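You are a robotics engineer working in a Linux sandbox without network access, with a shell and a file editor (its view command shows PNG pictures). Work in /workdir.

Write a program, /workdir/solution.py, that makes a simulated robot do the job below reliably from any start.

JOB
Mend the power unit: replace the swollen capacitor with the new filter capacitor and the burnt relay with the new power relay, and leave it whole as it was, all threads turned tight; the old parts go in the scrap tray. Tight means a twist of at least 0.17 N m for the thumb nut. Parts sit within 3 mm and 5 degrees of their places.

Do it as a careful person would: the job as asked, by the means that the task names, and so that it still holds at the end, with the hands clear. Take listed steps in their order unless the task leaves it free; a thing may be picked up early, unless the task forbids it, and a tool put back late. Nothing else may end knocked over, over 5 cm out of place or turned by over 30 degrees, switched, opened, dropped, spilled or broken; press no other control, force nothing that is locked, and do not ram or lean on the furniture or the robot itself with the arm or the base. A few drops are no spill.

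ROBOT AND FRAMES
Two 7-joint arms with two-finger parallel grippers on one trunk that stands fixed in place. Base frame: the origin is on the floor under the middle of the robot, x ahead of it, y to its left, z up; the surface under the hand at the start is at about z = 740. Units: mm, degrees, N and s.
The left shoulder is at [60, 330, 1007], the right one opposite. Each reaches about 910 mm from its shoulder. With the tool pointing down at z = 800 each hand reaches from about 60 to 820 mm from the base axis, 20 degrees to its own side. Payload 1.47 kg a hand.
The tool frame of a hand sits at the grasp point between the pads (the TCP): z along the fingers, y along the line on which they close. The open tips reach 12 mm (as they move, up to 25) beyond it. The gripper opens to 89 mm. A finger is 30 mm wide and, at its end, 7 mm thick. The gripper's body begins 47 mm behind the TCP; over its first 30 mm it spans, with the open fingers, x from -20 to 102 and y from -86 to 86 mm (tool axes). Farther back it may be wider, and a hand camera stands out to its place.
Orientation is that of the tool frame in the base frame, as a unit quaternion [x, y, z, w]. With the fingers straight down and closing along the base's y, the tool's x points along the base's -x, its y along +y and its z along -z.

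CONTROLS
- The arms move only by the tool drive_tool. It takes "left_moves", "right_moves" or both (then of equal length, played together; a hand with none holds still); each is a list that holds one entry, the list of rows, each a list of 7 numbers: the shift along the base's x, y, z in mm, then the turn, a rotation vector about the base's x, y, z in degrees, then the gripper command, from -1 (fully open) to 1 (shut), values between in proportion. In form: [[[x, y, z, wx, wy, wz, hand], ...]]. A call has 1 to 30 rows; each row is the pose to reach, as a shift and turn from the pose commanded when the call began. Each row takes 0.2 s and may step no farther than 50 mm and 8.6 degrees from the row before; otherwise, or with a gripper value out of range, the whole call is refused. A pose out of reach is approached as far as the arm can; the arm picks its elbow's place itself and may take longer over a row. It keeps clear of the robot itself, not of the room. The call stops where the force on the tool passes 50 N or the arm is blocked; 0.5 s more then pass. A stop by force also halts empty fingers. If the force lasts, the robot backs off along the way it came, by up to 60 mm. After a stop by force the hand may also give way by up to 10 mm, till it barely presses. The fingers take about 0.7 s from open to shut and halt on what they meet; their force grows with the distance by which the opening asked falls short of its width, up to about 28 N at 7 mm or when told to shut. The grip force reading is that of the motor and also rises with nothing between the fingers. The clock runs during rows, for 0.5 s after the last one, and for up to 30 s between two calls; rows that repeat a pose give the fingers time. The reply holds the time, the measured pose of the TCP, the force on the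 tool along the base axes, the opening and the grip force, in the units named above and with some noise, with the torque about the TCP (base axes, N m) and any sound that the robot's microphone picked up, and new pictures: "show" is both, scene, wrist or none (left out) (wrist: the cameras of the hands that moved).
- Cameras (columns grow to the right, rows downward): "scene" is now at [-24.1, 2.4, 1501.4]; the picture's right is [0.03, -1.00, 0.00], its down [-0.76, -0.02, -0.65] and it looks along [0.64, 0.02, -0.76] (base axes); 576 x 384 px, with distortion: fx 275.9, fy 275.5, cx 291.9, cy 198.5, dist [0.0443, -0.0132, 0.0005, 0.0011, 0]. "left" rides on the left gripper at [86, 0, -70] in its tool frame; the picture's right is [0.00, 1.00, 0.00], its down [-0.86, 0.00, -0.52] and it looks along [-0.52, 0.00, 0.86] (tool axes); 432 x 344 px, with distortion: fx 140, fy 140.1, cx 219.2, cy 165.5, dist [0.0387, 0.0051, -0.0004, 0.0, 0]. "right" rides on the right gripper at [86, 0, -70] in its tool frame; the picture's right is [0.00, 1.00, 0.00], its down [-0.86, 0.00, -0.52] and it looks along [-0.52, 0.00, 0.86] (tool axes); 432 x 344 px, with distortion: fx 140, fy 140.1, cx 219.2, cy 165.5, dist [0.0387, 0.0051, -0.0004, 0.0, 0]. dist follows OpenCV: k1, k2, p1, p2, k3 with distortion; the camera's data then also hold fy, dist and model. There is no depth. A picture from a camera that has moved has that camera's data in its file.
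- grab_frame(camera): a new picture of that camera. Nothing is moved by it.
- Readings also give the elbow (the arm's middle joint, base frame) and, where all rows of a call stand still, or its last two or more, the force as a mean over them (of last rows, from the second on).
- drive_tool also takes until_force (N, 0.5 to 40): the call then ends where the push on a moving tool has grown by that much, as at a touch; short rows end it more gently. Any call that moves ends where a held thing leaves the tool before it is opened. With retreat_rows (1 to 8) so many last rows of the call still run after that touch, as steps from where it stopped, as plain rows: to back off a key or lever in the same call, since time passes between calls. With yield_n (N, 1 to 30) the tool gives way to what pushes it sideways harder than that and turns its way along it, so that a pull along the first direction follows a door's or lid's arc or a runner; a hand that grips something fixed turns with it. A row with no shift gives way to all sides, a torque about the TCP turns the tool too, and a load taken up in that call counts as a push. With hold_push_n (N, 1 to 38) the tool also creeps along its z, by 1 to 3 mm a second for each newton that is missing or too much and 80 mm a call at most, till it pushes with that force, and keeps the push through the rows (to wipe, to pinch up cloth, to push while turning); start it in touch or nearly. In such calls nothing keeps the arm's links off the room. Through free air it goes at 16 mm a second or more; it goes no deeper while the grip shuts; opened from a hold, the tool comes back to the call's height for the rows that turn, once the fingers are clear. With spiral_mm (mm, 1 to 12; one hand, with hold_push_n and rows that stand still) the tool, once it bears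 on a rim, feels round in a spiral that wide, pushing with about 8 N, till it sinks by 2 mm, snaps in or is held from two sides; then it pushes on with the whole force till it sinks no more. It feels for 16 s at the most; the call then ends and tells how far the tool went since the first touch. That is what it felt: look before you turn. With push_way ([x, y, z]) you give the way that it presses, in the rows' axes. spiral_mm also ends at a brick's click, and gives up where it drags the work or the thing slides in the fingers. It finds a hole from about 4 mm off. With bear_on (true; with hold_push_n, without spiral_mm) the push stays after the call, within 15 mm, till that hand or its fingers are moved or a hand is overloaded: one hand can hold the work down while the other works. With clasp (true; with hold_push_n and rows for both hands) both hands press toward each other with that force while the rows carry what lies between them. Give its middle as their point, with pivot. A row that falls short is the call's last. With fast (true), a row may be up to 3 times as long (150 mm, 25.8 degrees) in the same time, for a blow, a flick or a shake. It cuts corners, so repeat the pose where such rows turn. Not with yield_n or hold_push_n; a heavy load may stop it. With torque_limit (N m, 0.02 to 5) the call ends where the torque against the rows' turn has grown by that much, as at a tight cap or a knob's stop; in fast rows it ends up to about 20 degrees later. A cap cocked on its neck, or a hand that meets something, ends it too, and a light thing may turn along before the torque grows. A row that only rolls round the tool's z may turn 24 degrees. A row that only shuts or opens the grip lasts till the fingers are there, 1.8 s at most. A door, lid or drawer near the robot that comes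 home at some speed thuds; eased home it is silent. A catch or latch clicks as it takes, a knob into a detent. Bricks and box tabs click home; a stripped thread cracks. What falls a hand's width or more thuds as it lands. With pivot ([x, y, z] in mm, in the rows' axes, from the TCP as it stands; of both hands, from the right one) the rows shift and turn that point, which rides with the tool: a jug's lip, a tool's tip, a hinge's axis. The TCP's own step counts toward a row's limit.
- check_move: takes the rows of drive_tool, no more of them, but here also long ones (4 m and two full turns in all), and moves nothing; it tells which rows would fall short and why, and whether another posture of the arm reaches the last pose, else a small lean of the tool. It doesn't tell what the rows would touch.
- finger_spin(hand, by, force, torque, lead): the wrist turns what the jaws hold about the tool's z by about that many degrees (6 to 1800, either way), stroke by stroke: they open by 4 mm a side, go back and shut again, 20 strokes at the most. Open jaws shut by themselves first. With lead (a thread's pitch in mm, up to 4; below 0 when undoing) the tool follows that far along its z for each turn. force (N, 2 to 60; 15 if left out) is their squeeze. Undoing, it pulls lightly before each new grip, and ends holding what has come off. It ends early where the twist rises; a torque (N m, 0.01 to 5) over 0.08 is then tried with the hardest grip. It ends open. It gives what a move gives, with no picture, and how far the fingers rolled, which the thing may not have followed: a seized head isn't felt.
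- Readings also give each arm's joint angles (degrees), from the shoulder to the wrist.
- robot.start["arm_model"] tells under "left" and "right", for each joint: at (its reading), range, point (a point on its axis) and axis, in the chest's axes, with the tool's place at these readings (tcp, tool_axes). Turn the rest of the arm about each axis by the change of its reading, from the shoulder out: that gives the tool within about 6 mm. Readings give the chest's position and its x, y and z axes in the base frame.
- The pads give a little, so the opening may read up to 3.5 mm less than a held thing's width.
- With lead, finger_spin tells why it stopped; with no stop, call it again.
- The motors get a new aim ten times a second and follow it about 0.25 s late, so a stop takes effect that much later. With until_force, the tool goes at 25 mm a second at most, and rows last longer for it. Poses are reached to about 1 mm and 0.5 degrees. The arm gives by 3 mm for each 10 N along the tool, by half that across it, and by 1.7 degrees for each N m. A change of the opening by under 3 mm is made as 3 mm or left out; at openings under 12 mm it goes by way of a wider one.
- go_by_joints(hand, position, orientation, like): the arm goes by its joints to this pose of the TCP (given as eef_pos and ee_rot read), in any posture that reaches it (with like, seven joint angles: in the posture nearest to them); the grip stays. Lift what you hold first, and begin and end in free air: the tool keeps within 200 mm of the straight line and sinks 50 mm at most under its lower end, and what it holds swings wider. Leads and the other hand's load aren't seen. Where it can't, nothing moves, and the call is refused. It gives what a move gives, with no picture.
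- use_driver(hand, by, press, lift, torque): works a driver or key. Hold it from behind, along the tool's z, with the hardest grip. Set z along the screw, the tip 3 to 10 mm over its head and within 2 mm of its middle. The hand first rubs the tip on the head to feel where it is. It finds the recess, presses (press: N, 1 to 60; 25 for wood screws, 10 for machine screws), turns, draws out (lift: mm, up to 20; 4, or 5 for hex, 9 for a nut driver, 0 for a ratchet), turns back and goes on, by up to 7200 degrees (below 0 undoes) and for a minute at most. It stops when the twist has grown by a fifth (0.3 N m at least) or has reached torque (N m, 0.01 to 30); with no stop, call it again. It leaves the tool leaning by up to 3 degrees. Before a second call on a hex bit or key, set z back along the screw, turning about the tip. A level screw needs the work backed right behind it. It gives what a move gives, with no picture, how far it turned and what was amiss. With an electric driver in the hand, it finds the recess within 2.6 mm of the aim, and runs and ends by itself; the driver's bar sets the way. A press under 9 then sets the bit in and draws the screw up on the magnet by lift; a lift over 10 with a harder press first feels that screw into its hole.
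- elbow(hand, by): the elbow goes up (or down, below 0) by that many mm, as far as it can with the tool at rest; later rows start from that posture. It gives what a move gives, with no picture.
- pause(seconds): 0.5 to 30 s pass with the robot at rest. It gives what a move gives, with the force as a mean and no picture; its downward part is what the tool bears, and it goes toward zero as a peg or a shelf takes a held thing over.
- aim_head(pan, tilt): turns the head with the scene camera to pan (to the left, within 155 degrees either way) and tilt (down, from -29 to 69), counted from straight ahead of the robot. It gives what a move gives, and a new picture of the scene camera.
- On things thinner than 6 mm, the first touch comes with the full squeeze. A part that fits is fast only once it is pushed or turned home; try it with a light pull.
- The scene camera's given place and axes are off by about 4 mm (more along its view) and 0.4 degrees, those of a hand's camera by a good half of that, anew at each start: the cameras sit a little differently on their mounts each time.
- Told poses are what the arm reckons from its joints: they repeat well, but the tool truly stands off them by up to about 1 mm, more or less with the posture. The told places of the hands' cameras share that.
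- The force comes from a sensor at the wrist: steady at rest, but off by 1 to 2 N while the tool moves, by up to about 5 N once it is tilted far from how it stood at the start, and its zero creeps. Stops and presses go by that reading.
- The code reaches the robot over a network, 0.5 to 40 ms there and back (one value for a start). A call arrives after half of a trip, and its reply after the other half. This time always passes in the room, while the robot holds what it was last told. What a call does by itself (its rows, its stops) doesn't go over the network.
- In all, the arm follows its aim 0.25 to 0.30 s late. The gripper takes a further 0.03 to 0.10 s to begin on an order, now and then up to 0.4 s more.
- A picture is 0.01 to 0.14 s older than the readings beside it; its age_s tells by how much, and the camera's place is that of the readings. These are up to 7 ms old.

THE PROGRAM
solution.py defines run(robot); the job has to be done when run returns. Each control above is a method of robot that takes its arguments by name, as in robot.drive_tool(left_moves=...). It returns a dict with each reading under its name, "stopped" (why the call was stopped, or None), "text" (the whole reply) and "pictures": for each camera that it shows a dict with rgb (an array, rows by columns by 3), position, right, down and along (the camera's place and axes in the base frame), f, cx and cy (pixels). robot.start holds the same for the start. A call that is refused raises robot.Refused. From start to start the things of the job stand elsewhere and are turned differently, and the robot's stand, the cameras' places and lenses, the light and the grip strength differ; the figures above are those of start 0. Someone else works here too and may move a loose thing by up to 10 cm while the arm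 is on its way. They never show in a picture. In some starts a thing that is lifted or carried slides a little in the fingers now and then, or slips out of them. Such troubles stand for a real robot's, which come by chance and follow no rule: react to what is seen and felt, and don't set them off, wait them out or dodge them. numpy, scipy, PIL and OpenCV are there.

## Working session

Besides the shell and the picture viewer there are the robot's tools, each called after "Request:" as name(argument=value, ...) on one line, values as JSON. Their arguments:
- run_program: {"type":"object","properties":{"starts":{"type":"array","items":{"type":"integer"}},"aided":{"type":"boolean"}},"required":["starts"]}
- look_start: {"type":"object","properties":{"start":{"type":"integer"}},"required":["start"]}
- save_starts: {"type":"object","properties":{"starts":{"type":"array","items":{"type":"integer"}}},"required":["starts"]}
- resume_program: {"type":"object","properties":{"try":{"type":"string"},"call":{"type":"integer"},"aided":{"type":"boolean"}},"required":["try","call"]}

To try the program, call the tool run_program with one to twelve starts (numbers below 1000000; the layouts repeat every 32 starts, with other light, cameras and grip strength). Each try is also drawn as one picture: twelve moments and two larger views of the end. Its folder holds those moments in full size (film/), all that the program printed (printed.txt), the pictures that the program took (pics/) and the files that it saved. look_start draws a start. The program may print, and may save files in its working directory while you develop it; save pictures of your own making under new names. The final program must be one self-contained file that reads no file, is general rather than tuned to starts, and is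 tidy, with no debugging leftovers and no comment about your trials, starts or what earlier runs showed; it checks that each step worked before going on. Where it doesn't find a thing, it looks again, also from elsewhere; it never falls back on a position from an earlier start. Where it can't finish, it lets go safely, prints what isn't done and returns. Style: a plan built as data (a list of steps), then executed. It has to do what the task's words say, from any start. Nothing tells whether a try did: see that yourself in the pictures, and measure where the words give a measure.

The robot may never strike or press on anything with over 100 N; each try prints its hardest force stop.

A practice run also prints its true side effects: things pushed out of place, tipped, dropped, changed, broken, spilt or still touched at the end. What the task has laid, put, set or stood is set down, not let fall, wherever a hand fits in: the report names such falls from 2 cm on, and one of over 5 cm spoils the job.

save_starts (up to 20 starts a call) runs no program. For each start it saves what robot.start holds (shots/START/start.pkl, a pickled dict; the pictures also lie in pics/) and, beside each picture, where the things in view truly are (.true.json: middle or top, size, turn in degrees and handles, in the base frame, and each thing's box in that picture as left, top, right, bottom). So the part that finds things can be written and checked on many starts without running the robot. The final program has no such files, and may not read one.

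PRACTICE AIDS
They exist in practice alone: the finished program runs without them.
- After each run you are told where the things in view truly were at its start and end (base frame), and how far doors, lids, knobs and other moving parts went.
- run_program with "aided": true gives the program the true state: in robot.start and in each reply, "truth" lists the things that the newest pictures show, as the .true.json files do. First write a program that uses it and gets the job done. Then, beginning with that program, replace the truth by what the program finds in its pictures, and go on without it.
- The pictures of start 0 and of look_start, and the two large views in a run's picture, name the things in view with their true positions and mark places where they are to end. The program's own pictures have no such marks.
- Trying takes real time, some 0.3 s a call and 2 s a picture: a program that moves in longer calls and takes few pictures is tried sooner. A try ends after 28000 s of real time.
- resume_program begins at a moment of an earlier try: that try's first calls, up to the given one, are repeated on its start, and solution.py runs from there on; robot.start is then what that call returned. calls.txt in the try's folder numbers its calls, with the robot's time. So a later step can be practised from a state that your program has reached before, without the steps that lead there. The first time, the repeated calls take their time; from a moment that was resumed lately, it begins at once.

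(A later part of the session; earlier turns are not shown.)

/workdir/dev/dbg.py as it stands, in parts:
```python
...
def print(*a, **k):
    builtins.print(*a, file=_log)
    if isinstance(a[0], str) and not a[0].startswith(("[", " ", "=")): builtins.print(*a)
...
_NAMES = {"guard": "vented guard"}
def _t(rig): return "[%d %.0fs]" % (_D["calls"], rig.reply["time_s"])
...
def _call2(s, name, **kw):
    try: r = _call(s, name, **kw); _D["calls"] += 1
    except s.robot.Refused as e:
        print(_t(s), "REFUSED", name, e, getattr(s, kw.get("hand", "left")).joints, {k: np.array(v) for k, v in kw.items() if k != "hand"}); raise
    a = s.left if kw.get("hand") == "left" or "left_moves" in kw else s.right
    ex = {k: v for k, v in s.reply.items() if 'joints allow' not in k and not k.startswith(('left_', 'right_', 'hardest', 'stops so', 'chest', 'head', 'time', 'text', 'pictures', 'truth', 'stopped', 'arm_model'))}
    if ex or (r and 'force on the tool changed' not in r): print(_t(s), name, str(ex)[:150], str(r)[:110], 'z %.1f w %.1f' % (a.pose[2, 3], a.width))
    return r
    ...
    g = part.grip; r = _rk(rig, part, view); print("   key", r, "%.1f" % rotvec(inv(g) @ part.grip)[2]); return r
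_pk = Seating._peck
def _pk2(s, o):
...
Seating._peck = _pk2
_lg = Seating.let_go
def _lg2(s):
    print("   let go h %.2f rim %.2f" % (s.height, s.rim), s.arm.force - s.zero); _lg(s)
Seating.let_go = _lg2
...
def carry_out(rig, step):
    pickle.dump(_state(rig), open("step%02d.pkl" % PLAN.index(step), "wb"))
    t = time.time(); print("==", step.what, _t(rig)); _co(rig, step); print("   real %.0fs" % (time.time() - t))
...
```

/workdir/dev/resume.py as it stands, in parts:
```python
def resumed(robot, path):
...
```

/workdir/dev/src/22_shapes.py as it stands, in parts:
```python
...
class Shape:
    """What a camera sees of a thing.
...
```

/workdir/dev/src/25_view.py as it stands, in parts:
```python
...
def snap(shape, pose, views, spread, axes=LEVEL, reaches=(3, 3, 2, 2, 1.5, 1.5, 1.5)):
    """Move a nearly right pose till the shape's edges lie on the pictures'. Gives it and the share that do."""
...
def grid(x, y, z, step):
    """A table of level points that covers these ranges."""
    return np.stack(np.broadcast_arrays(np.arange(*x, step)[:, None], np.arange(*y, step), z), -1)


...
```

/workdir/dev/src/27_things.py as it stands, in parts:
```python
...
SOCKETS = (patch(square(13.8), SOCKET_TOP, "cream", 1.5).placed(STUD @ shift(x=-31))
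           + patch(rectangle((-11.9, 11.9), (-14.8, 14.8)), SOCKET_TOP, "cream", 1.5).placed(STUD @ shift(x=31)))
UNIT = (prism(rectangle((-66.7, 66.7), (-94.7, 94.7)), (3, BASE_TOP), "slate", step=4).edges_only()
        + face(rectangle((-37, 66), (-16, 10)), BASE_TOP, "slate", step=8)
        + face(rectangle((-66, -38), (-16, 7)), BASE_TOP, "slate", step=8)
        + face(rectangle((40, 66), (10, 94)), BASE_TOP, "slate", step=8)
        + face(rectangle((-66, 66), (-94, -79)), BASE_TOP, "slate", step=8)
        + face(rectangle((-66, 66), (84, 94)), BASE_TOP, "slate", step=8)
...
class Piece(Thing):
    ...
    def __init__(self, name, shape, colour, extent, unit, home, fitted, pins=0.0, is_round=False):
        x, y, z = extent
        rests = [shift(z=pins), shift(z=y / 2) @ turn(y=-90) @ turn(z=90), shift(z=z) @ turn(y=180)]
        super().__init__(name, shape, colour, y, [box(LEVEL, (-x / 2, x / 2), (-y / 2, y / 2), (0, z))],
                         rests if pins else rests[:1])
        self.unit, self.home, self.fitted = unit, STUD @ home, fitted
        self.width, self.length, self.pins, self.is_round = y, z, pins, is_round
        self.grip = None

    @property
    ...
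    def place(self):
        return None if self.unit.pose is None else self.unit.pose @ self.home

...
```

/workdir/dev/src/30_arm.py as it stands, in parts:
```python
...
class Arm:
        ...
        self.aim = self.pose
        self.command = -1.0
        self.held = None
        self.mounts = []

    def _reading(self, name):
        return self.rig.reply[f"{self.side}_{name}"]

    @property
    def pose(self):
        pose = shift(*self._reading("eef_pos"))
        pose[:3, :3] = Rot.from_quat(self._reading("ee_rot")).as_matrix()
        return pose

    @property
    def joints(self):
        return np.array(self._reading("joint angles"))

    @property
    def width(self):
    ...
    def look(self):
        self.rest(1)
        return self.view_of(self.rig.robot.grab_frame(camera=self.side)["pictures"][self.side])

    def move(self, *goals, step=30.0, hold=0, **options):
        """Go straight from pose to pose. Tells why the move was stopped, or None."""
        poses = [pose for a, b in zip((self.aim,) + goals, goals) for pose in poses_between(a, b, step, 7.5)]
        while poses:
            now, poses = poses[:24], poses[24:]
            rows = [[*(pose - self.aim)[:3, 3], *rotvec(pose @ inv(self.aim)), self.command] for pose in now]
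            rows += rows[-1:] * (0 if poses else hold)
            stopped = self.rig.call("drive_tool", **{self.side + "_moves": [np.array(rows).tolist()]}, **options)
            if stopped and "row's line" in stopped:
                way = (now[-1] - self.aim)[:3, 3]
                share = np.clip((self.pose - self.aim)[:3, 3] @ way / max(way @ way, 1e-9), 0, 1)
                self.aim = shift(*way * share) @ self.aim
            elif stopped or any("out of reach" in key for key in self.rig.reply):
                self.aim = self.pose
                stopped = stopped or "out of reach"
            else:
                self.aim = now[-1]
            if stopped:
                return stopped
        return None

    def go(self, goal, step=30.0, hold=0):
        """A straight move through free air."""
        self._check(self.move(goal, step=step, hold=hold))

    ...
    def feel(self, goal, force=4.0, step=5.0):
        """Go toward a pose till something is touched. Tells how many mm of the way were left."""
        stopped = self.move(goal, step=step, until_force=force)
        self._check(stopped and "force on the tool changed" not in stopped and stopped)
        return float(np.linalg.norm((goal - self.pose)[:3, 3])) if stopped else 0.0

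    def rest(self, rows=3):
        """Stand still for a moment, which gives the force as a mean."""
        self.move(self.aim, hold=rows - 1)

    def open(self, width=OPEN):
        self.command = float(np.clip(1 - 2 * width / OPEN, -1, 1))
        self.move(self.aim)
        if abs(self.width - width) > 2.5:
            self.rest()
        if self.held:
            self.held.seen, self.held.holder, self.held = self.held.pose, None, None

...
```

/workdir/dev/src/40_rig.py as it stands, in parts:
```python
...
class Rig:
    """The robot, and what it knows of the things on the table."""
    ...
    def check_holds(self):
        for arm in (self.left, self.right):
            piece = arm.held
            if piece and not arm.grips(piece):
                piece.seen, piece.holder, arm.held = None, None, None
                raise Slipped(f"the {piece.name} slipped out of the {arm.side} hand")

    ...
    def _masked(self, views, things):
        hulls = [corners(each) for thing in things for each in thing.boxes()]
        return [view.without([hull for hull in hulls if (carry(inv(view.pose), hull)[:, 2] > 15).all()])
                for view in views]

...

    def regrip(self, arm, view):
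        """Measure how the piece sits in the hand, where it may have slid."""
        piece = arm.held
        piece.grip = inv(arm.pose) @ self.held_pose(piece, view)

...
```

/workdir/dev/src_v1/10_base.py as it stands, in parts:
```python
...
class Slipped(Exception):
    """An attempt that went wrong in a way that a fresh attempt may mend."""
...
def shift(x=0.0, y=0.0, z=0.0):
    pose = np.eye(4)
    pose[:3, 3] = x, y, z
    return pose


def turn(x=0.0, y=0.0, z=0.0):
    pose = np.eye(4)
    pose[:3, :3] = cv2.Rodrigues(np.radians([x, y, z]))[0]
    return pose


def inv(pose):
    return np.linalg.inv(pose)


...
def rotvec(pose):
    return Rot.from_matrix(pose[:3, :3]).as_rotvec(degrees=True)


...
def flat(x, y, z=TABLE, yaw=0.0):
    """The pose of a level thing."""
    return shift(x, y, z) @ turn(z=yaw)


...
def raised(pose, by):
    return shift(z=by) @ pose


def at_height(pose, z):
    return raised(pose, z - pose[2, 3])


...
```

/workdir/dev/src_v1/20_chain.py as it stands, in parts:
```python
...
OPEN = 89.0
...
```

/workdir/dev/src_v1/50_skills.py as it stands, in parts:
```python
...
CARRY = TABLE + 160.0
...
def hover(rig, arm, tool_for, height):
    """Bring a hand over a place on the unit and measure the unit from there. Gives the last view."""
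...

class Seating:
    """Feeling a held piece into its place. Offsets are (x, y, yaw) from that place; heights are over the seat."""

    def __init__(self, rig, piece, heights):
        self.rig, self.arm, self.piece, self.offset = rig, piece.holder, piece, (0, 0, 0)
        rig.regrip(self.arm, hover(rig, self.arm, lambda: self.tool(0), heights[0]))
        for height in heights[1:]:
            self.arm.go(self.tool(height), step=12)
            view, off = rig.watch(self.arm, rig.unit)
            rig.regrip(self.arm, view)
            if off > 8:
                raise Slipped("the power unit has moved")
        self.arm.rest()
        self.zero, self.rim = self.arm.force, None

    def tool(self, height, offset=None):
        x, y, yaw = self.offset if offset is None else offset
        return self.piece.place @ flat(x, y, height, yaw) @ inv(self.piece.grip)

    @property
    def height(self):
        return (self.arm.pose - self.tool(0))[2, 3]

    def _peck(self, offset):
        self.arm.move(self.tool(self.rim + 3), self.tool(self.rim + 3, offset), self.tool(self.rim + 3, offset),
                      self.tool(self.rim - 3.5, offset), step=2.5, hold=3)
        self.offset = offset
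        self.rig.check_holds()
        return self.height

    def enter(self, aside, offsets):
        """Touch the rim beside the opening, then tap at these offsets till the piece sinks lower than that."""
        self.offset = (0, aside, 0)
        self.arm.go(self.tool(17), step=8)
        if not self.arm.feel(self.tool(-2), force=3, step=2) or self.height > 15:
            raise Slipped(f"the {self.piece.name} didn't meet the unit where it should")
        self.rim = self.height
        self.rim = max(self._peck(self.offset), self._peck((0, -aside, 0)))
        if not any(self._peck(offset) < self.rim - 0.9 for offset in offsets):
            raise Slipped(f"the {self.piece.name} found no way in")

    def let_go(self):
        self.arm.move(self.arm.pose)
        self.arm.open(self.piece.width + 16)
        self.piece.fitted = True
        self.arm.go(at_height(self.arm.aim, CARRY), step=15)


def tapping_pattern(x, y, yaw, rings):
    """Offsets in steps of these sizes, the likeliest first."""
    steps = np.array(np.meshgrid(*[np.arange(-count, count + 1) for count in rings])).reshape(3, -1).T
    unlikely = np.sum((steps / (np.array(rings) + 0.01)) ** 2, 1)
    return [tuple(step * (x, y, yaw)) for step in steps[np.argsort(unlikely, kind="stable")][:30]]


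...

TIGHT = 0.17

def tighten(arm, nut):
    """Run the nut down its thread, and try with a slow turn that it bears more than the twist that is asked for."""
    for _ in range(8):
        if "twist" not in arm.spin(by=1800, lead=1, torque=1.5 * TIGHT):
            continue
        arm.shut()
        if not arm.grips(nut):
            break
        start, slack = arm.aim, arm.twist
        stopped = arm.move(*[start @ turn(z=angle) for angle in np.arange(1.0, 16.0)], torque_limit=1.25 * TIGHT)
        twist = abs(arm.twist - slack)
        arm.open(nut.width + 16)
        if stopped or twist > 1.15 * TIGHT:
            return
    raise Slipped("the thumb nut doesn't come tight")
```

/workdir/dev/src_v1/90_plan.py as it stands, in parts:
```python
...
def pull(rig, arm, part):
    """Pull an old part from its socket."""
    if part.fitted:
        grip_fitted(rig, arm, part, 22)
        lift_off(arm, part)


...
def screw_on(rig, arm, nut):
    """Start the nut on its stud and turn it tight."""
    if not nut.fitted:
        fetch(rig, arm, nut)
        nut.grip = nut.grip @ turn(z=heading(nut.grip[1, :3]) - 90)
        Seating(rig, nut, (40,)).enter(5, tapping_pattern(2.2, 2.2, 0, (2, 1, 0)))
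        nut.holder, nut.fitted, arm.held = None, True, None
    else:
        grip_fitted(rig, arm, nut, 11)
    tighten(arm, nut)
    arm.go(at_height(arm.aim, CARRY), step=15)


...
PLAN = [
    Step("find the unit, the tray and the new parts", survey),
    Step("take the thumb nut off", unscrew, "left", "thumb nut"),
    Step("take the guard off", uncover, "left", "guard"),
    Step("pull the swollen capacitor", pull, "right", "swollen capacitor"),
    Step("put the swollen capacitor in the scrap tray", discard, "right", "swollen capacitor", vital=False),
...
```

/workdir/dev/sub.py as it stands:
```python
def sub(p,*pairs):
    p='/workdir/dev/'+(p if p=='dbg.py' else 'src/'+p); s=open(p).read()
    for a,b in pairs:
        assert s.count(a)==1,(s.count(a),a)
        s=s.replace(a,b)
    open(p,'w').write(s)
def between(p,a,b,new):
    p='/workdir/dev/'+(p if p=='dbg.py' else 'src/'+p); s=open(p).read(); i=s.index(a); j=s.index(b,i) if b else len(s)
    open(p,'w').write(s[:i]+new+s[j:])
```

```bash
cd /workdir; cat runs/023_start0/log.txt | cut -c1-420
```

```text
   [145 368s] touch xyh [-0.1  0.3  7.3] rot [ 0.3 -0.  11.9] F [-0.1  0.3  0.2] T [-10.  30. -20.] stopped in row 7 (right hand): the force on the tool changed by as much as was asked; the commanded pose now lies on the row's line, as far along as the tool got None
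[146 371s] drive_tool {} stopped in row 13 (right hand): the torque grew by the amount asked; the commanded pose is now the measured on z 826.4 w 30.0
   [146 371s] sweep xyh [ 0.  -0.1  5.8] rot [ 0.1 -0.3  0.8] F [0.7 0.6 1.6] T [-20. -60.  50.] stopped in row 13 (right hand): the torque grew by the amount asked; the commanded pose is now the measured one None
      time_s: 371.4 | left_eef_pos: [390.0, 262.7, 1059.7] | left_ee_rot: [-0.001, 1.0, 0.0, -0.002] | left_force: [-0.1, 0.2, 0.1] | left_ft_torque: [-0.01, -0.03, 0.0] | left_width: 88.3 | left_gripper_force: 0.0 | left_joint angles: [-62.8, -51.9, 47.6, 124.9, 35.6, 94.9, 154.7] | left_elbow: [-1.1, 127.0, 1216.0] | right_eef_pos: [640.4, 30.4, 826.4] | right_ee_rot: [0.974, -0.003, 0.227, 0.001] | right_force: [0
   [147 373s] rest xyh [ 0.  -0.1  5.8] rot [ 0.1 -0.3  0.8] F [0.2 0.3 1.2] T [ 20. -60.  80.] None None
   R [147 373s]  roll -2.6 tilt 0.1/0 [-0.5 -0.4  1.5] g [ 0. -0.  1.] w 30.0
   [148 374s] up xyh [-0.6 -0.6 13.5] rot [ 0.1 -0.2  0.3] F [-0.  -0.2 -0.2] T [ 20. -30.  10.] None None
   [150 377s] touch xyh [ 0.6 -0.2  6.9] rot [ -0.1   0.  -12.3] F [0.5 0.1 0.8] T [  0. -40.   0.] stopped in row 9 (right hand): the force on the tool changed by as much as was asked; the commanded pose now lies on the row's line, as far along as the tool got None
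[151 382s] drive_tool {} stopped in row 19 (right hand): the torque grew by the amount asked; the commanded pose is now the measured on z 826.3 w 30.0
   [151 382s] sweep xyh [0.5 0.3 5.7] rot [ 0.2 -0.2  5.7] F [1.2 0.3 1.5] T [ 30. -60. -70.] stopped in row 19 (right hand): the torque grew by the amount asked; the commanded pose is now the measured one None
      time_s: 381.5 | left_eef_pos: [390.0, 262.6, 1059.7] | left_ee_rot: [-0.001, 1.0, 0.0, -0.002] | left_force: [-0.2, 0.2, -0.4] | left_ft_torque: [-0.01, -0.06, 0.0] | left_width: 88.3 | left_gripper_force: 0.1 | left_joint angles: [-62.8, -51.9, 47.6, 124.9, 35.6, 94.9, 154.7] | left_elbow: [-1.1, 127.0, 1216.0] | right_eef_pos: [641.0, 30.4, 826.3] | right_ee_rot: [0.973, 0.038, 0.226, -0.01] | right_force: [0
   [152 383s] rest xyh [0.6 0.2 5.7] rot [ 0.1 -0.2  5.7] F [0.8 0.2 1.2] T [ 20. -40. -80.] None None
   R [152 383s]  roll -2.4 tilt 0.0/1 [-0.2 -0.6  1.7] g [0. 0. 1.] w 30.0
   [153 384s] up xyh [ 0.4 -0.  13.4] rot [ 0.  -0.2  5.9] F [ 0.3  0.5 -0. ] T [-70.  30. -40.] None None
   [155 388s] touch xyh [0.4 0.3 6.6] rot [ -0.2   0.1 -17.9] F [0.3 0.2 0.5] T [-10. -10.   0.] stopped in row 8 (right hand): the force on the tool changed by as much as was asked; the commanded pose now lies on the row's line, as far along as the tool got None
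[156 392s] drive_tool {} stopped in row 18 (right hand): the torque grew by the amount asked; the commanded pose is now the measured on z 826.3 w 30.0
   [156 392s] sweep xyh [0.5 0.5 5.7] rot [-0.2 -0.2  7.3] F [0.1 0.1 2.5] T [  30.    0. -110.] stopped in row 18 (right hand): the torque grew by the amount asked; the commanded pose is now the measured one None
      time_s: 391.8 | left_eef_pos: [390.0, 262.5, 1059.7] | left_ee_rot: [-0.001, 1.0, 0.0, -0.002] | left_force: [-0.2, 0.0, 0.1] | left_ft_torque: [0.03, -0.04, 0.0] | left_width: 88.3 | left_gripper_force: 0.0 | left_joint angles: [-62.8, -51.8, 47.6, 124.9, 35.6, 94.9, 154.7] | left_elbow: [-1.1, 127.0, 1216.0] | right_eef_pos: [641.0, 30.8, 826.3] | right_ee_rot: [0.973, 0.052, 0.226, -0.01] | right_force: [-0.
   [157 393s] rest xyh [0.5 0.5 5.7] rot [-0.2 -0.2  7.3] F [0.5 0.1 1.5] T [   0.  -30. -120.] None None
   R [157 393s]  roll -3.0 tilt 0.2/2 [-0.1  0.   1.7] g [ 0. -0.  1.] w 30.0
   [158 394s] up xyh [ 0.7  0.5 13.8] rot [-0.1 -0.2  7.4] F [-0.1 -0.1 -0.4] T [ 10. -30.   0.] None None
   [161 398s] yaw 14 xyh [0.4 0.5 6.5] rot [ 0.3 -0.2 14.2] F [-0.9 -0.5  3.1] T [-10.  90.   0.] None None
   [162 399s] yaw 12 xyh [0.6 0.8 6.5] rot [ 0.  -0.3 12.1] F [-1.  -0.4  3.3] T [ 10.  40. -10.] None None
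   [163 400s] yaw 10 xyh [ 1.4 -0.7  6.6] rot [ 0.1 -0.2 10.1] F [-0.5 -0.2  4. ] T [-10.  40. -70.] None None
   [164 401s] yaw 8 xyh [ 1.7 -0.7  6.5] rot [ 0.  -0.3  8. ] F [ 0.9 -1.2  4.6] T [-50. -30. -60.] None None
   [165 402s] yaw 6 xyh [ 1.5 -0.4  5.3] rot [ 0.  -0.3  6. ] F [ 1.1 -0.6  3.2] T [  0. -70. -20.] None None
   [166 404s] yaw 4 xyh [ 1.4 -0.7  5.1] rot [-0.  -0.4  4.2] F [ 1.9 -0.2  2.6] T [  20. -180.   20.] None None
   [167 405s] yaw 2 xyh [ 1.5 -0.7  5. ] rot [-0.1 -0.5  2.2] F [ 2.1 -1.   3.3] T [ -10. -150.   90.] None None
   [168 406s] yaw 0 xyh [ 1.4 -0.8  5.1] rot [-0.1 -0.2  0.3] F [ 2.8 -0.5  2.9] T [ -60. -110.  110.] None None
   [169 407s] yaw -2 xyh [ 1.3 -0.8  5.3] rot [-0.2 -0.4 -1.6] F [ 2.  -1.4  3.4] T [ -20. -100.  200.] None None
   [170 408s] yaw -4 xyh [ 1.4 -0.9  5.6] rot [ 0.  -0.3 -3.2] F [ 2.9 -1.   3. ] T [-20. -70. 210.] None None
   [171 409s] yaw -6 xyh [ 1.6 -0.6  6.4] rot [-0.1 -0.3 -5.4] F [ 1.8 -1.5  4.6] T [ -90. -100.  220.] None None
   [172 410s] yaw -8 xyh [ 0.8 -0.8  5.9] rot [-0.  -0.1 -7.9] F [ 1.4 -0.9  4.1] T [ -70. -110.    0.] None None
   R [173 412s]  roll -5.0 tilt 0.3/4 [-0.9 -0.1  2.8] g [-0.  0.  1.] w 29.6
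```

```bash
cd /workdir; cat dev/sub.py; grep -n "R \[" runs/022_start0/log.txt; tail -32 runs/022_start0/log.txt | cut -c1-260
```

```text
def sub(p,*pairs):
    p='/workdir/dev/'+(p if p=='dbg.py' else 'src/'+p); s=open(p).read()
    for a,b in pairs:
        assert s.count(a)==1,(s.count(a),a)
        s=s.replace(a,b)
    open(p,'w').write(s)
def between(p,a,b,new):
    p='/workdir/dev/'+(p if p=='dbg.py' else 'src/'+p); s=open(p).read(); i=s.index(a); j=s.index(b,i) if b else len(s)
    open(p,'w').write(s[:i]+new+s[j:])
4:[9 13s] v2 spot power unit at [614.2  81.6 784.3] yaw -89.8 tilt 0 ERR [-0.8  1.6 -0.7] yaw 0.2 (tilt 0) [0.98, 0.38] 0.3s
5:[9 13s] v2 spot scrap tray at [ 556.9 -177.3  751.3] yaw -19.4 tilt 0 ERR [-1.1  3.7  0.3] yaw -0.4 (tilt 0) [1.45, 1.44, 0.71] 0.3s
7:[9 13s] v2 spot filter capacitor at [679.8 349.3 755.2] yaw -143.2 tilt 90 ERR [-3.2  0.3  0.2] yaw 1.8 (tilt 90) [1.24, 0.76, 0.7] 1.5s
8:[9 13s] v2 spot power relay at [529.2 249.2 752.9] yaw 18.5 tilt 90 ERR [ 9.2  4.2 -0.1] yaw 177.5 (tilt 90) [1.2, 0.96, 0.88] 1.0s
12:[17 28s] v3 spot power unit at [614.8  80.3 785.1] yaw -90.0 tilt 0 ERR [-0.2  0.3  0.1] yaw 0.0 (tilt 0) [1.26, 1.26, 1.26] 0.2s
20:[39 221s] v4 spot power unit at [614.2  80.2 785.1] yaw -89.9 tilt 0 ERR [-0.8  0.2  0.1] yaw 0.1 (tilt 0) [1.26, 1.25, 1.24] 0.1s
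25:[65 261s] v5 spot power unit at [616.   79.3 785.3] yaw -90.0 tilt 0 ERR [ 1.  -0.7  0.3] yaw 0.0 (tilt 0) [1.55, 1.55, 1.55] 0.2s
30:[75 274s] v6 spot scrap tray at [ 558.2 -181.2  751.5] yaw -18.7 tilt 0 ERR [ 0.2 -0.2  0.5] yaw 0.3 (tilt 0) [1.83, 1.83, 1.83] 0.2s
32:[85 286s] v7 spot scrap tray at [ 558.2 -181.1  751.7] yaw -19.0 tilt 0 ERR [ 0.2 -1.1  0.7] yaw 0.0 (tilt 0) [1.65, 1.65, 1.63] 0.2s
37:[91 295s] v8 spot filter capacitor at [680.8 348.4 755. ] yaw -144.1 tilt 90 ERR [-2.2 -0.6  0. ] yaw 0.9 (tilt 90) [1.12, 1.1, 1.1] 0.8s
38:[103 315s] v9 spot filter capacitor at [681.3 348.4 754.7] yaw -143.3 tilt 90 ERR [-1.7 -0.6 -0.3] yaw 1.7 (tilt 90) [1.32, 1.29, 1.21] 0.8s
40:[110 324s] v10 held filter capacitor moved [ 0.2 -0.1 -0.2] [-0.   0.1  0.1] [1.08, 0.9] ERR [ 1.5  0.3 -0.1] yaw -96.2 (tilt 90)
41:[115 332s] v11 held filter capacitor moved [ 0.2 -0.   0.1] [0.  0.2 0.1] [1.2, 1.11] ERR [1.8 0.3 0. ] yaw -2.2 (tilt 70)
43:[120 341s] v12 held filter capacitor moved [ 0.2 -0.3 -0.2] [ 0.  -0.1  0. ] [0.87, 0.83] ERR [ 2.1 -0.  -0.1] yaw -2.3 (tilt 70)
45:[137 360s] v13 spot power unit at [613.7  79.  784.7] yaw -91.3 tilt 0 ERR [ 0.7 -0.  -0.3] yaw -0.3 (tilt 0) [1.47, 1.47, 1.46] 0.3s
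46:[137 360s] v13 held filter capacitor moved [ 0.   0.  -0.2] [-0.  -0.7 -0. ] [0.76, 0.75] ERR [-0.1 -0.7  1.8] yaw 0.9 (tilt 2)
48:[141 363s] v14 held filter capacitor moved [ 0. -0. -0.] [ 0.  -0.6  0. ] [0.82, 0.8] ERR [-0.1  0.2  1.4] yaw 0.9 (tilt 1)
49:   R [141 363s] low roll -0.8 tilt 0.7/1 [-0.5  0.2  1.3] g [-0.  0.  1.] w 30.0
right_force: [-0.3, 0.1, -0.4]
right_mean force: [-0.29, 0.18, -0.27]
right_ft_torque: [-0.02, -0.05, -0.01]
right_width: 30.0
right_gripper_force: 27.7
right_joint angles: [36.5, 35.6, -2.3, 93.3, -25.1, 32.6, 55.0]
right_elbow: [233.1, -205.1, 1215.1]
right joints allow a turn about the tool's z of: [170.0, -250.0]
chest position: [-0.0, 0.0, 1006.9]
chest axes: [[1.0, 0.0, 0.0], [0.0, 1.0, 0.0], [0.0, 0.0, 1.0]]
head pan, tilt: [1.8, 49.8]
   saved at 142
Traceback (most recent call last):
  File "solution.py", line 1813, in run
    try: _run(robot)
         ~~~~^^^^^^^
  File "solution.py", line 1713, in run
    carry_out(rig, step)
    ~~~~~~~~~^^^^^^^^^^^
  File "solution.py", line 1806, in carry_out
    t = time.time(); print("==", step.what, _t(rig)); _co(rig, step); print("   real %.0fs" % (time.time() - t))
                                                      ~~~^^^^^^^^^^^
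  File "solution.py", line 1689, in carry_out
    return step.action(rig, *arguments)
           ~~~~~~~~~~~^^^^^^^^^^^^^^^^^
  File "solution.py", line 1636, in renew
    plug(rig, part)
    ~~~~^^^^^^^^^^^
  File "solution.py", line 1853, in plug
    raise SystemError("stop")
SystemError: stop
```

```bash
cd /workdir
cat > /tmp/e.py <<'EOF'
import sys; sys.path.insert(0,'/workdir/dev')
from sub import *
sub('30_arm.py', ('''            else:
                self.aim = now[-1]
''','''            else:
                self.aim = at_height(now[-1], self.pose[2, 3]) if "hold_push_n" in options else now[-1]
'''))
between('50_skills.py','class Seating:','TIGHT = 0.17','''class Seating:
    """Feeling a held piece into its place. Offsets are (x, y, yaw) from that place; heights are over the seat."""

    def __init__(self, rig, piece):
        self.arm, self.piece = arm, _ = piece.holder, piece
        view = hover(rig, arm, lambda: shift(x=-25 * bool(piece.pins)) @ self.tool(0), piece.approach)
        rig.regrip(arm, view)
        if piece.pins:
            rig.refine_by_sockets(view)
        arm.go(self.tool(piece.approach))
        arm.go(self.tool(35), step=15)
        rig.regrip(arm, arm.look())
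        self.zero, self.slack, self.clear, self.offset = arm.steady_force(), arm.torque, 17.0, (0, 0, 0)

    def tool(self, height, offset=(0, 0, 0)):
        x, y, yaw = offset
        return self.piece.place @ flat(x, y, height, yaw) @ inv(self.piece.grip)

    @property
    def height(self):
        return (self.piece.pose - self.piece.place)[2, 3]

    @property
    def yaw(self):
        return rotvec(inv(self.piece.place) @ self.piece.pose)[2]

    def turned(self, by):
        """The tool's aim, turned about the piece's upright axis."""
        axis = shift(*self.piece.pose[:3, 3])
        return axis @ turn(z=by) @ inv(axis) @ self.arm.aim

    def touch(self, offset):
        """Come down at this offset till the piece meets something. Gives its height."""
        lifted = raised(self.arm.aim, max(self.clear - self.height, 0))
        self.arm.move(lifted, self.tool(self.clear, offset), step=8)
        if not self.arm.feel(self.tool(-4, offset), force=3, step=2) or self.height > 15:
            raise Slipped(f"the {self.piece.name} didn't meet the unit where it should")
        self.clear = max(self.height + 4, 11)
        return self.height

    def sweep(self, yaw):
        """Turn the piece toward this yaw under a light push. Gives the yaw at which it catches, or None."""
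        turns = np.linspace(0, yaw - self.yaw, int(abs(yaw - self.yaw) / 1.25) + 2)[1:]
        stopped = self.arm.move(*map(self.turned, turns), hold_push_n=4, push_way=[0, 0, -1], torque_limit=0.06)
        self.arm.rig.check_holds()
        return self.yaw if stopped else None

    def let_go(self):
        self.arm.move(self.arm.pose)
        self.arm.open(self.piece.width + 16)
        self.piece.fitted = True
        self.arm.go(at_height(self.arm.aim, CARRY), step=15)


def find_slots(seating):
    """Turn a part to and fro on its socket, here and there, till its pins are caught from both sides."""
    swing = 20 if seating.piece.is_round else 6
    for x, y in ((0, 0), (2, 0), (-2, 0), (0, 1.6), (0, -1.6), (4, 0), (-4, 0)):
        seating.touch((x, y, swing / 2))
        low, high = seating.sweep(-swing), seating.sweep(swing)
        if low is None and high is not None:
            low = seating.sweep(-swing)
        if None not in (low, high) and high - low < 10:
            return seating.arm.move(seating.turned((low + high) / 2 - seating.yaw), hold=2)
    raise Slipped(f"the {seating.piece.name} found no way into its socket")


def plug(rig, part):
    """Feel the part's pins into the socket, push it home and try it with a light pull."""
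    seating, arm = Seating(rig, part), part.holder
    find_slots(seating)
    entered = seating.height
    for _ in range(24):
        force, twist = arm.force - seating.zero, (arm.torque - seating.slack)[2]
        if "snap" in str(rig.reply.get("heard")) or force[2] > 32:
            break
        arm.move(shift(*0.3 * force[:2], -1.5) @ seating.turned(10 * twist), hold=2)
    seated = seating.height
    arm.move(raised(arm.pose, 2.5), step=3, hold=3)
    if seated > entered - 4.5 or seating.height > seated + 2:
        raise Slipped(f"the {part.name} didn't snap home")
    seating.let_go()


def thread_on_stud(seating, step):
    """Touch the stud's top beside the piece's hole, then feel about till the piece sinks lower than that."""
    top = seating.touch((0, 5, 0))
    for x, y in sorted(grid((-3, 4), (-2, 3), 0, 1).reshape(-1, 3)[:, :2], key=lambda at: at @ (at * (1, 1.5))):
        if seating.touch((step * x, step * y, 0)) < top - 1:
            return step * x, step * y
    raise Slipped(f"the {seating.piece.name} found no way onto the stud")


def cover(rig, guard):
    """Feel the guard over the stud, then turn it a little till it drops over its pegs."""
    seating = Seating(rig, guard)
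    x, y = thread_on_stud(seating, 1.6)
    top = seating.clear - 4
    for yaw in (1.5, -1.5, 3, -3, 4.5, -4.5, None):
        if seating.height < 2:
            return seating.let_go()
        if yaw:
            seating.clear = seating.height + 2
            seating.touch((x, y, yaw))
    raise Slipped("the guard won't go down over its pegs")


''')
sub('50_skills.py', ("        self.arm, self.piece = arm, _ = piece.holder, piece\n", "        arm = piece.holder\n        self.arm, self.piece = arm, piece\n"),
    ("    top = seating.clear - 4\n",""))
sub('30_arm.py', ('''    @property
    def twist(self):
        return float(np.array(self._reading("ft_torque")) @ self.pose[:3, 2])
''','''    @property
    def torque(self):
        return np.array(self._reading("ft_torque"))
'''), ('''    def open(self, width=OPEN):''','''    def steady_force(self):
        self.rest()
        return self.force

    def open(self, width=OPEN):'''))
sub('50_skills.py', ("start, slack = arm.aim, arm.twist", "start, slack = arm.aim, arm.torque[2]"), ("abs(arm.twist - slack)", "abs(arm.torque[2] - slack)"))
sub('40_rig.py', ('''    def regrip(self, arm, view):''','''    def refine_by_sockets(self, view):
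        """Correct the unit's place by its empty sockets alone."""
        views = self._masked([view], [piece for piece in self.pieces.values() if piece.holder or piece.fitted])
        pose, share = snap(SOCKETS + Shape([], [], [], UNIT.solids), self.unit.pose, views, (1.5, 1.5, 0, 0, 0, 0))
        if share > 0.6:
            self.unit.seen = pose

    def regrip(self, arm, view):'''))
sub('27_things.py', ("        self.grip = None\n", "        self.grip, self.approach = None, 78.0\n"))
sub('90_plan.py', ("Seating(rig, nut, (40,)).enter(5, tapping_pattern(2.2, 2.2, 0, (2, 1, 0)))", "thread_on_stud(Seating(rig, nut), 2.2)"))
between('dbg.py','_pk = Seating._peck','_lg = Seating.let_go','''def _srep(s, what):
    p = inv(s.piece.place) @ s.piece.pose; t = [t for t in s.arm.rig.reply.get("truth", []) if t["name"] == _NAMES.get(s.piece.name, s.piece.name)]
    print("  ", _t(s.arm.rig), what, "xyh", p[:3, 3], "rot", rotvec(p), "F", s.arm.force - s.zero, "T", np.round(1000 * (s.arm.torque - s.slack)), t and (t[0]["centre"], t[0]["yaw"], t[0]["tilt"]))
_tc = Seating.touch
def _tc2(s, o):
    r = _tc(s, o); _srep(s, "touch %s" % np.array(o, float)); return r
Seating.touch = _tc2
_sw = Seating.sweep
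def _sw2(s, o):
    r = _sw(s, o); _srep(s, "sweep %s -> %s" % (o, r and round(r, 1))); return r
Seating.sweep = _sw2
_tn = Seating.turned
def _tn2(s, by):
    if sys._getframe(1).f_code.co_name == "plug": _srep(s, "push")
    return _tn(s, by)
Seating.turned = _tn2
_rs = Rig.refine_by_sockets
def _rs2(s, v):
    u = s.unit.pose; _rs(s, v); print("   sockets", (s.unit.pose - u)[:3, 3])
Rig.refine_by_sockets = _rs2
''')
sub('dbg.py', ('''    print("   let go h %.2f rim %.2f" % (s.height, s.rim), s.arm.force - s.zero); _lg(s)''','''    _srep(s, "let go"); _lg(s)'''),
  ("(r and 'force on the tool changed' not in r)", "(r and 'force on the tool changed' not in r and 'torque grew' not in r)"))
EOF
python3 /tmp/e.py
cat > dev/x1.py <<'EOF'
def _run(robot):
    rig = resumed(robot, "022_start0/low.pkl"); right = rig.right; part = rig.pieces["filter capacitor"]
    right.go(raised(right.aim, 43))
    for step in PLAN[5:]:
        try: carry_out(rig, step)
        except Failed as trouble:
            print(f"Can't {step.what}: {trouble}."); break
EOF
dev/build.sh dev/dbg.py dev/resume.py dev/x1.py
```

```text
(no output)
```

Request:
resume_program(try="022_start0", call=142, aided=true)

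```text
start 0: the program ran to its end; ended at 886 s after 201 calls; force stops 0; side effects: none; picture: runs/024_start0/film.png
truly, at the start (base frame, mm): vented guard middle [615.0, 32.0, 795.0], turned -90.0 degrees; filter capacitor middle [683.0, 349.0, 755.0], turned -145.0 degrees; power relay middle [520.0, 245.0, 753.0], turned -159.0 degrees; thumb nut middle [615.0, 32.0, 829.0], turned -90.0 degrees; burnt relay middle [584.0, 32.0, 788.0], turned -90.0 degrees; psu scrap top [558.0, -181.0, 744.0], turned -19.0 degrees; scrap tray middle [558.0, -181.0, 751.0], turned -19.0 degrees; power unit middle [615.0, 80.0, 785.0], turned -90.0 degrees
truly, at the end (base frame, mm): vented guard middle [610.0, 30.0, 795.0], turned 88.0 degrees; filter capacitor middle [641.0, 28.0, 791.0], turned -92.0 degrees; power relay middle [580.0, 31.0, 789.0], turned -92.0 degrees; thumb nut middle [610.0, 30.0, 829.0], turned 58.0 degrees; swollen capacitor middle [532.0, -172.0, 759.0], turned -109.0 degrees; burnt relay middle [585.0, -190.0, 763.0], turned -109.0 degrees; psu scrap top [558.0, -180.0, 744.0], turned -19.0 degrees; scrap tray middle [558.0, -180.0, 751.0], turned -19.0 degrees; microfibre cloth middle [573.0, -512.0, 853.0], its own corners [[480.0, -414.0, 853.0], [474.0, -600.0, 853.0], [660.0, -607.0, 853.0], [666.0, -421.0, 853.0]], 100% lying open; power unit middle [612.0, 78.0, 785.0], turned -92.0 degrees; spares holder middle [702.0, 265.0, 747.0], turned -92.0 degrees
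```

```bash
cd /workdir; cat runs/024_start0/log.txt | cut -c1-230
```

```text
== plug in the filter capacitor [143 365s]
[146 367s] v15 spot power unit at [613.9  78.4 785.4] yaw -91.4 tilt 0 ERR [ 0.9 -0.6  0.4] yaw -0.4 (tilt 0) [1.55, 1.54, 1.53] 0.2s
[146 367s] v15 held filter capacitor moved [ 0.1  0.  -0.2] [-0.  -0.4 -0. ] [0.77, 0.76] ERR [ 0.  -0.   0.5] yaw 0.8 (tilt 1)
   sockets [-0.3  0.1 -0. ]
[150 370s] v16 held filter capacitor moved [0.2 0.  0. ] [-0. -0. -0.] [0.79, 0.81] ERR [-0.2 -0.5  0.4] yaw 1.4 (tilt 1)
   [153 374s] touch [ 0.  0. 10.] xyh [-0.2  0.2  7.2] rot [ 0.3 -0.1  9.8] F [-5.2 -0.9  4.7] T [ 10. 500.  20.] ([643.0, 30.0, 799.0], -85.0, 0)
   [154 377s] sweep -20 -> 0.4 xyh [-0.3  0.2  5.4] rot [ 0.3 -0.1  0.4] F [0.4 0.1 1.4] T [ 30. -40. 110.] ([643.0, 30.0, 798.0], -95.0, 1)
   [155 378s] sweep 20 -> 6.5 xyh [-0.3  0.2  5.5] rot [ 0.2 -0.3  6.5] F [-0.   0.   1.3] T [ 20. -50. -60.] ([643.0, 30.0, 798.0], -89.0, 1)
   [156 380s] push xyh [-0.2  0.3  5.7] rot [ 0.3 -0.4  3.5] F [0.6 0.  1.2] T [20. 10. 40.] ([643.0, 30.0, 798.0], -92.0, 1)
   [157 381s] push xyh [-0.3  0.4  5.4] rot [ 0.3 -0.4  4. ] F [-0.6 -0.5  2.9] T [-20.  50.   0.] ([643.0, 30.0, 798.0], -91.0, 1)
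   [158 382s] push xyh [-0.3  0.6  5. ] rot [ 0.3 -0.4  4. ] F [-1.2 -1.   4.3] T [-30.  20.  10.] ([643.0, 30.0, 797.0], -91.0, 1)
   [159 383s] push xyh [-0.3  0.9  4.8] rot [ 0.4 -0.4  4.1] F [-1.6 -0.7  5.5] T [-10.  70.  10.] ([643.0, 30.0, 797.0], -91.0, 1)
   [160 384s] push xyh [-0.2  0.9  4.7] rot [ 0.6 -0.6  4.1] F [-0.6 -0.4  6.1] T [-10.   0.  10.] ([643.0, 30.0, 797.0], -91.0, 1)
   [161 385s] push xyh [-0.3  1.   4.5] rot [ 0.6 -0.6  4.1] F [-1.6 -1.1  8.6] T [-70.  60.   0.] ([643.0, 30.0, 797.0], -91.0, 1)
   [162 386s] push xyh [-0.2  1.   4.5] rot [ 0.6 -0.6  4.1] F [-2.4 -1.6 10.1] T [-90.  70.   0.] ([643.0, 30.0, 797.0], -91.0, 1)
   [163 388s] push xyh [-0.1  0.8  3.4] rot [ 0.7 -0.9  4. ] F [-0.9 -0.4 10. ] T [-10.  40.  10.] ([643.0, 30.0, 796.0], -91.0, 1)
   [164 389s] push xyh [0.  0.7 3.2] rot [ 0.7 -1.   4. ] F [-1.3 -0.6 11.2] T [-50.  20.   0.] ([643.0, 30.0, 796.0], -91.0, 1)
   [165 390s] push xyh [-0.1  0.8  2.9] rot [ 0.8 -1.1  4. ] F [-0.7 -0.6 11.9] T [-30. -40. -10.] ([643.0, 30.0, 795.0], -91.0, 2)
   [166 391s] push xyh [-0.4  0.8  2.6] rot [ 0.8 -1.1  4. ] F [-1.  -0.8 13.1] T [-70.   0. -10.] ([643.0, 30.0, 795.0], -91.0, 2)
   [167 392s] push xyh [-0.4  0.8  2.1] rot [ 0.8 -1.1  4. ] F [-2.1 -1.6 15.3] T [-100.   10.  -10.] ([643.0, 30.0, 795.0], -91.0, 2)
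[168 393s] drive_tool {'heard': 'snap'} None z 819.4 w 30.0
   [169 395s] let go xyh [-0.3  0.3 -1.4] rot [ 0.8 -1.1  4. ] F [ 1.6  1.6 -2.7] T [ 30. -50.  20.] ([643.0, 30.0, 791.0], -91.0, 1)
   real 37s
== pull the burnt relay [172 399s]
   mount right [-0.7 -2.  -0.1] 0.93
[176 402s] v17 spot power unit at [613.9  78.4 785.6] yaw -90.9 tilt 0 ERR [ 0.9 -0.6  0.6] yaw 0.1 (tilt 0) [1.75, 1.75, 1.74] 0.3s
[181 408s] shut right 26.0 grip 27.7 [1.4 1.9 0.5]
[182 410s] drive_tool {'heard': 'pop'} None z 838.1 w 26.0
   real 12s
== put the burnt relay in the scrap tray [183 412s]
[186 414s] v18 spot scrap tray at [ 557.4 -180.7  750.9] yaw -18.8 tilt 0 ERR [-0.6 -0.7 -0.1] yaw 0.2 (tilt 0) [1.7, 1.67, 1.65] 0.1s
   mount right [-0.7 -2.   0.1] 0.86
[196 427s] v19 spot scrap tray at [ 558.5 -180.6  751.7] yaw -18.9 tilt 0 ERR [ 0.5 -0.6  0.7] yaw 0.1 (tilt 0) [1.52, 1.52, 1.52] 0.2s
   tray 131 217 True
   real 13s
== plug in the power relay [196 427s]
   mount left [-1.7  0.2 -0.4] 0.87
[202 435s] v20 spot power relay at [518.9 244.4 753.7] yaw -159.3 tilt 90 ERR [-1.1 -0.6  0.7] yaw -0.3 (tilt 90) [1.49, 1.47, 1.22] 0.5s
[210 448s] v21 spot power relay at [517.6 244.2 754. ] yaw -158.8 tilt 90 ERR [-2.4 -0.8  1. ] yaw 0.2 (tilt 90) [1.63, 1.54, 1.53] 0.4s
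[214 453s] shut left 26.0 grip 28.4 [-0.1  0.2  0.2]
[217 456s] v22 held power relay moved [ 0.2 -0.  -0.1] [-0.   0.6  0. ] [1.45, 1.38] ERR [ 3.   0.6 -0.7] yaw -141.7 (tilt 90)
[222 464s] v23 held power relay moved [0.2 0.  0.2] [-0.   0.3  0. ] [1.17, 1.25] ERR [ 2.4  0.1 -0.8] yaw -0.1 (tilt 69)
   key False 0.0
[227 472s] v24 held power relay moved [-0.3  0.3  0.8] [-0.1 -0.1 -0.2] [1.57, 1.54] ERR [1.9 0.  0.2] yaw 0.1 (tilt 69)
   key True 0.0
[227 472s] v24 held power relay moved [-0.2  0.3  0.8] [-0. -0. -0.] [1.56, 1.55] ERR [2.  0.1 0.1] yaw -0.1 (tilt 69)
[231 477s] shut right 26.0 grip 28.1 [ 0.4  0.1 -0.2]
[243 490s] v25 spot power unit at [612.1  78.  785.3] yaw -91.4 tilt 0 ERR [ 0.1 -0.   0.3] yaw 0.6 (tilt 0) [1.78, 1.78, 1.78] 0.3s
[243 490s] v25 held power relay moved [-0.5  0.  -0. ] [-0.  -0.5  0. ] [1.35, 1.37] ERR [-2.2  0.3  2.2] yaw 0.3 (tilt 1)
   sockets [-0.1  0.2  0. ]
[247 493s] v26 held power relay moved [-0.2 -0.   0.1] [ 0.  -0.4 -0. ] [1.12, 1.15] ERR [-2.2 -0.2  1.9] yaw -0.2 (tilt 0)
   [250 498s] touch [0. 0. 3.] xyh [-0.6  0.3  5. ] rot [-0.  0.  3.] F [ 0.8 -0.2  1. ] T [ -30. -220.  -10.] ([580.0, 31.0, 797.0], -89.0, 2)
   [251 500s] sweep -6 -> -1.7 xyh [0.1 0.7 4. ] rot [ 0.1 -0.2 -1.7] F [0.5 0.2 1.8] T [-20. -50.  60.] ([580.0, 32.0, 796.0], -93.0, 2)
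   [252 501s] sweep 6 -> 1.3 xyh [0.1 0.7 3.9] rot [ 0.1 -0.3  1.3] F [ 0.5 -0.2  1.7] T [ 30. -30. -60.] ([580.0, 31.0, 796.0], -90.0, 2)
   [253 502s] push xyh [0.1 0.6 4.1] rot [ 0.2 -0.4  0.1] F [0.3 0.1 0.9] T [-40. -40. -40.] ([580.0, 31.0, 796.0], -92.0, 2)
   [254 504s] push xyh [0.1 0.9 3.6] rot [ 0.3 -0.4 -0.5] F [-0.6 -0.7  2.8] T [-30. -10.  10.] ([580.0, 32.0, 795.0], -92.0, 2)
   [255 505s] push xyh [0.1 0.9 3.6] rot [ 0.2 -0.4 -0.6] F [-1.6 -1.6  5. ] T [-90.  10.   0.] ([580.0, 32.0, 795.0], -92.0, 2)
   [256 506s] push xyh [-0.   0.9  3.4] rot [ 0.3 -0.5 -0.5] F [-1.9 -1.1  6.2] T [-40.  30.  10.] ([580.0, 32.0, 795.0], -92.0, 2)
   [257 507s] push xyh [-0.3  0.6  2.8] rot [ 0.4 -0.7 -0.5] F [-1.2 -1.4  7.8] T [-40.  20.  30.] ([580.0, 31.0, 795.0], -92.0, 1)
   [258 508s] push xyh [-0.2  0.2  2.4] rot [ 0.5 -0.4 -0.2] F [-1.7 -1.7  9.4] T [-60.  50. -10.] ([580.0, 31.0, 794.0], -92.0, 2)
   [259 509s] push xyh [-0.1  0.4  1.7] rot [ 0.5 -0.6 -0.2] F [-0.6 -1.6  9.8] T [-30.  30.  10.] ([580.0, 31.0, 794.0], -92.0, 2)
   [260 510s] push xyh [-0.3  0.5  1.1] rot [ 0.7 -0.6 -0.2] F [-0.7 -1.1 10.6] T [-30.  30. -20.] ([580.0, 31.0, 793.0], -92.0, 2)
   [261 511s] push xyh [-0.2  0.5  0.9] rot [ 0.7 -0.7 -0.2] F [-0.9 -1.2 11.3] T [-20.  30.   0.] ([580.0, 31.0, 793.0], -92.0, 2)
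   [262 513s] push xyh [-0.1  0.3  0.4] rot [ 0.6 -0.7 -0.2] F [-2.  -2.1 14.1] T [-80.  70.  10.] ([580.0, 31.0, 792.0], -92.0, 1)
   [263 514s] push xyh [-0.2  0.3  0.2] rot [ 0.7 -0.9 -0.2] F [-0.7 -1.3 14.6] T [-30.   0. -10.] ([580.0, 31.0, 792.0], -92.0, 1)
[264 515s] drive_tool {'heard': 'snap'} None z 812.6 w 26.0
   [265 518s] let go xyh [-0.1  0.  -3.4] rot [ 0.8 -0.9 -0. ] F [ 1.   1.  -0.1] T [ 70. -10. -10.] ([580.0, 31.0, 788.0], -92.0, 1)
   real 87s
== put the guard back [268 522s]
[279 540s] v27 spot guard at [445.  -80.2 768. ] yaw -180.1 tilt 0 ERR [-0.   0.8  0. ] yaw -0.1 (tilt 0) [1.78, 1.76, 1.32] 1.0s
[283 546s] v28 spot guard at [444.8 -80.9 767.8] yaw -180.1 tilt 0 ERR [-0.2  0.1 -0.2] yaw -0.1 (tilt 0) [1.6, 1.52, 1.16] 1.0s
[287 553s] shut left 56.0 grip 27.7 [-0.   0.3  0.4]
[292 559s] v29 spot power unit at [611.8  78.  785.3] yaw -91.7 tilt 0 ERR [-0.2 -0.   0.3] yaw 0.3 (tilt 0) [1.17, 1.17, 1.16] 0.1s
[292 559s] v29 held guard moved [-0.4  0.   0.3] [-0.   0.1 -0.2] [1.56, 1.56] ERR [ 0.  -0.5  0.6] yaw -180.0 (tilt 1)
[296 562s] v30 held guard moved [-0.1  0.  -0.1] [ 0.   0.1 -0. ] [1.5, 1.18] ERR [0.1 0.1 0.9] yaw -179.4 (tilt 0)
   [299 566s] touch [0. 5. 0.] xyh [0.8 4.3 8.8] rot [-0.2  0.1  0.3] F [-0.4  0.6  1.8] T [-70.  10.   0.] ([611.0, 35.0, 804.0], 88.0, 0)
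   [301 570s] touch [0. 0. 0.] xyh [-0.1  0.5 -0.7] rot [-0.1  0.2  0.3] F [0.8 0.1 1.2] T [ 10. -20.   0.] ([610.0, 31.0, 795.0], 88.0, 0)
   [301 570s] let go xyh [-0.1  0.5 -0.7] rot [-0.1  0.2  0.3] F [0.8 0.1 1.2] T [ 10. -20.   0.] ([610.0, 31.0, 795.0], 88.0, 0)
   real 44s
== screw the thumb nut tight [304 573s]
[307 575s] v31 spot thumb nut at [473.7  25.  746.2] yaw -91.1 tilt 0 ERR [-1.3  0.   0.2] yaw -178.1 (tilt 0) [1.72, 1.7, 1.7] 0.2s
[311 579s] v32 spot thumb nut at [473.9  25.  746.3] yaw -91.4 tilt 0 ERR [-1.1  0.   0.3] yaw -178.4 (tilt 0) [1.7, 1.7, 1.68] 0.2s
[315 584s] shut left 22.4 grip 27.8 [0.2 0.5 0.1]
[319 588s] v33 spot power unit at [611.7  78.1 785. ] yaw -91.6 tilt 0 ERR [-0.3  0.1 -0. ] yaw 0.4 (tilt 0) [1.31, 1.31, 1.3] 0.1s
[319 588s] v33 held thumb nut moved [-0.3 -0.  -0.3] [-0.  0.  0.] [1.57, 1.5] ERR [ 0.3 -0.4  0.4] yaw -178.6 (tilt 0)
[323 591s] v34 held thumb nut moved [-0.  0. -0.] [-0.  0.  0.] [1.5, 1.35] ERR [ 0.6 -0.7  0.1] yaw -178.6 (tilt 0)
   [326 596s] touch [0. 5. 0.] xyh [0.3 4.5 7.5] rot [-0.2 -0.2  0. ] F [0.2 0.1 1. ] T [-10.  20. -10.] ([612.0, 35.0, 837.0], 87.0, 0)
   [328 598s] touch [0. 0. 0.] xyh [ 0.2 -0.3  5.9] rot [-0.2 -0.2  0. ] F [-0.1  0.   0.5] T [-10.  20. -10.] ([611.0, 30.0, 835.0], 87.0, 0)
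[329 666s] finger_spin {'fingers rolled': 1090.0, 'strokes': 7} None z 854.7 w 34.4
[330 734s] finger_spin {'fingers rolled': 1090.0, 'strokes': 7} None z 853.2 w 34.0
[331 800s] finger_spin {'fingers rolled': 373.0, 'strokes': 8} None z 853.7 w 34.0
[332 860s] finger_spin {'fingers rolled': 639.0, 'strokes': 7} None z 854.0 w 32.9
[333 871s] finger_spin {'fingers rolled': 1.0, 'strokes': 2} the twist at the wrist rose to the torque asked for z 853.9 w 32.9
[335 873s] shut left 22.0 grip 28.5 [0.2 0.3 0.5]
   real 274s
== take the hands clear [338 877s]
   real 5s
```

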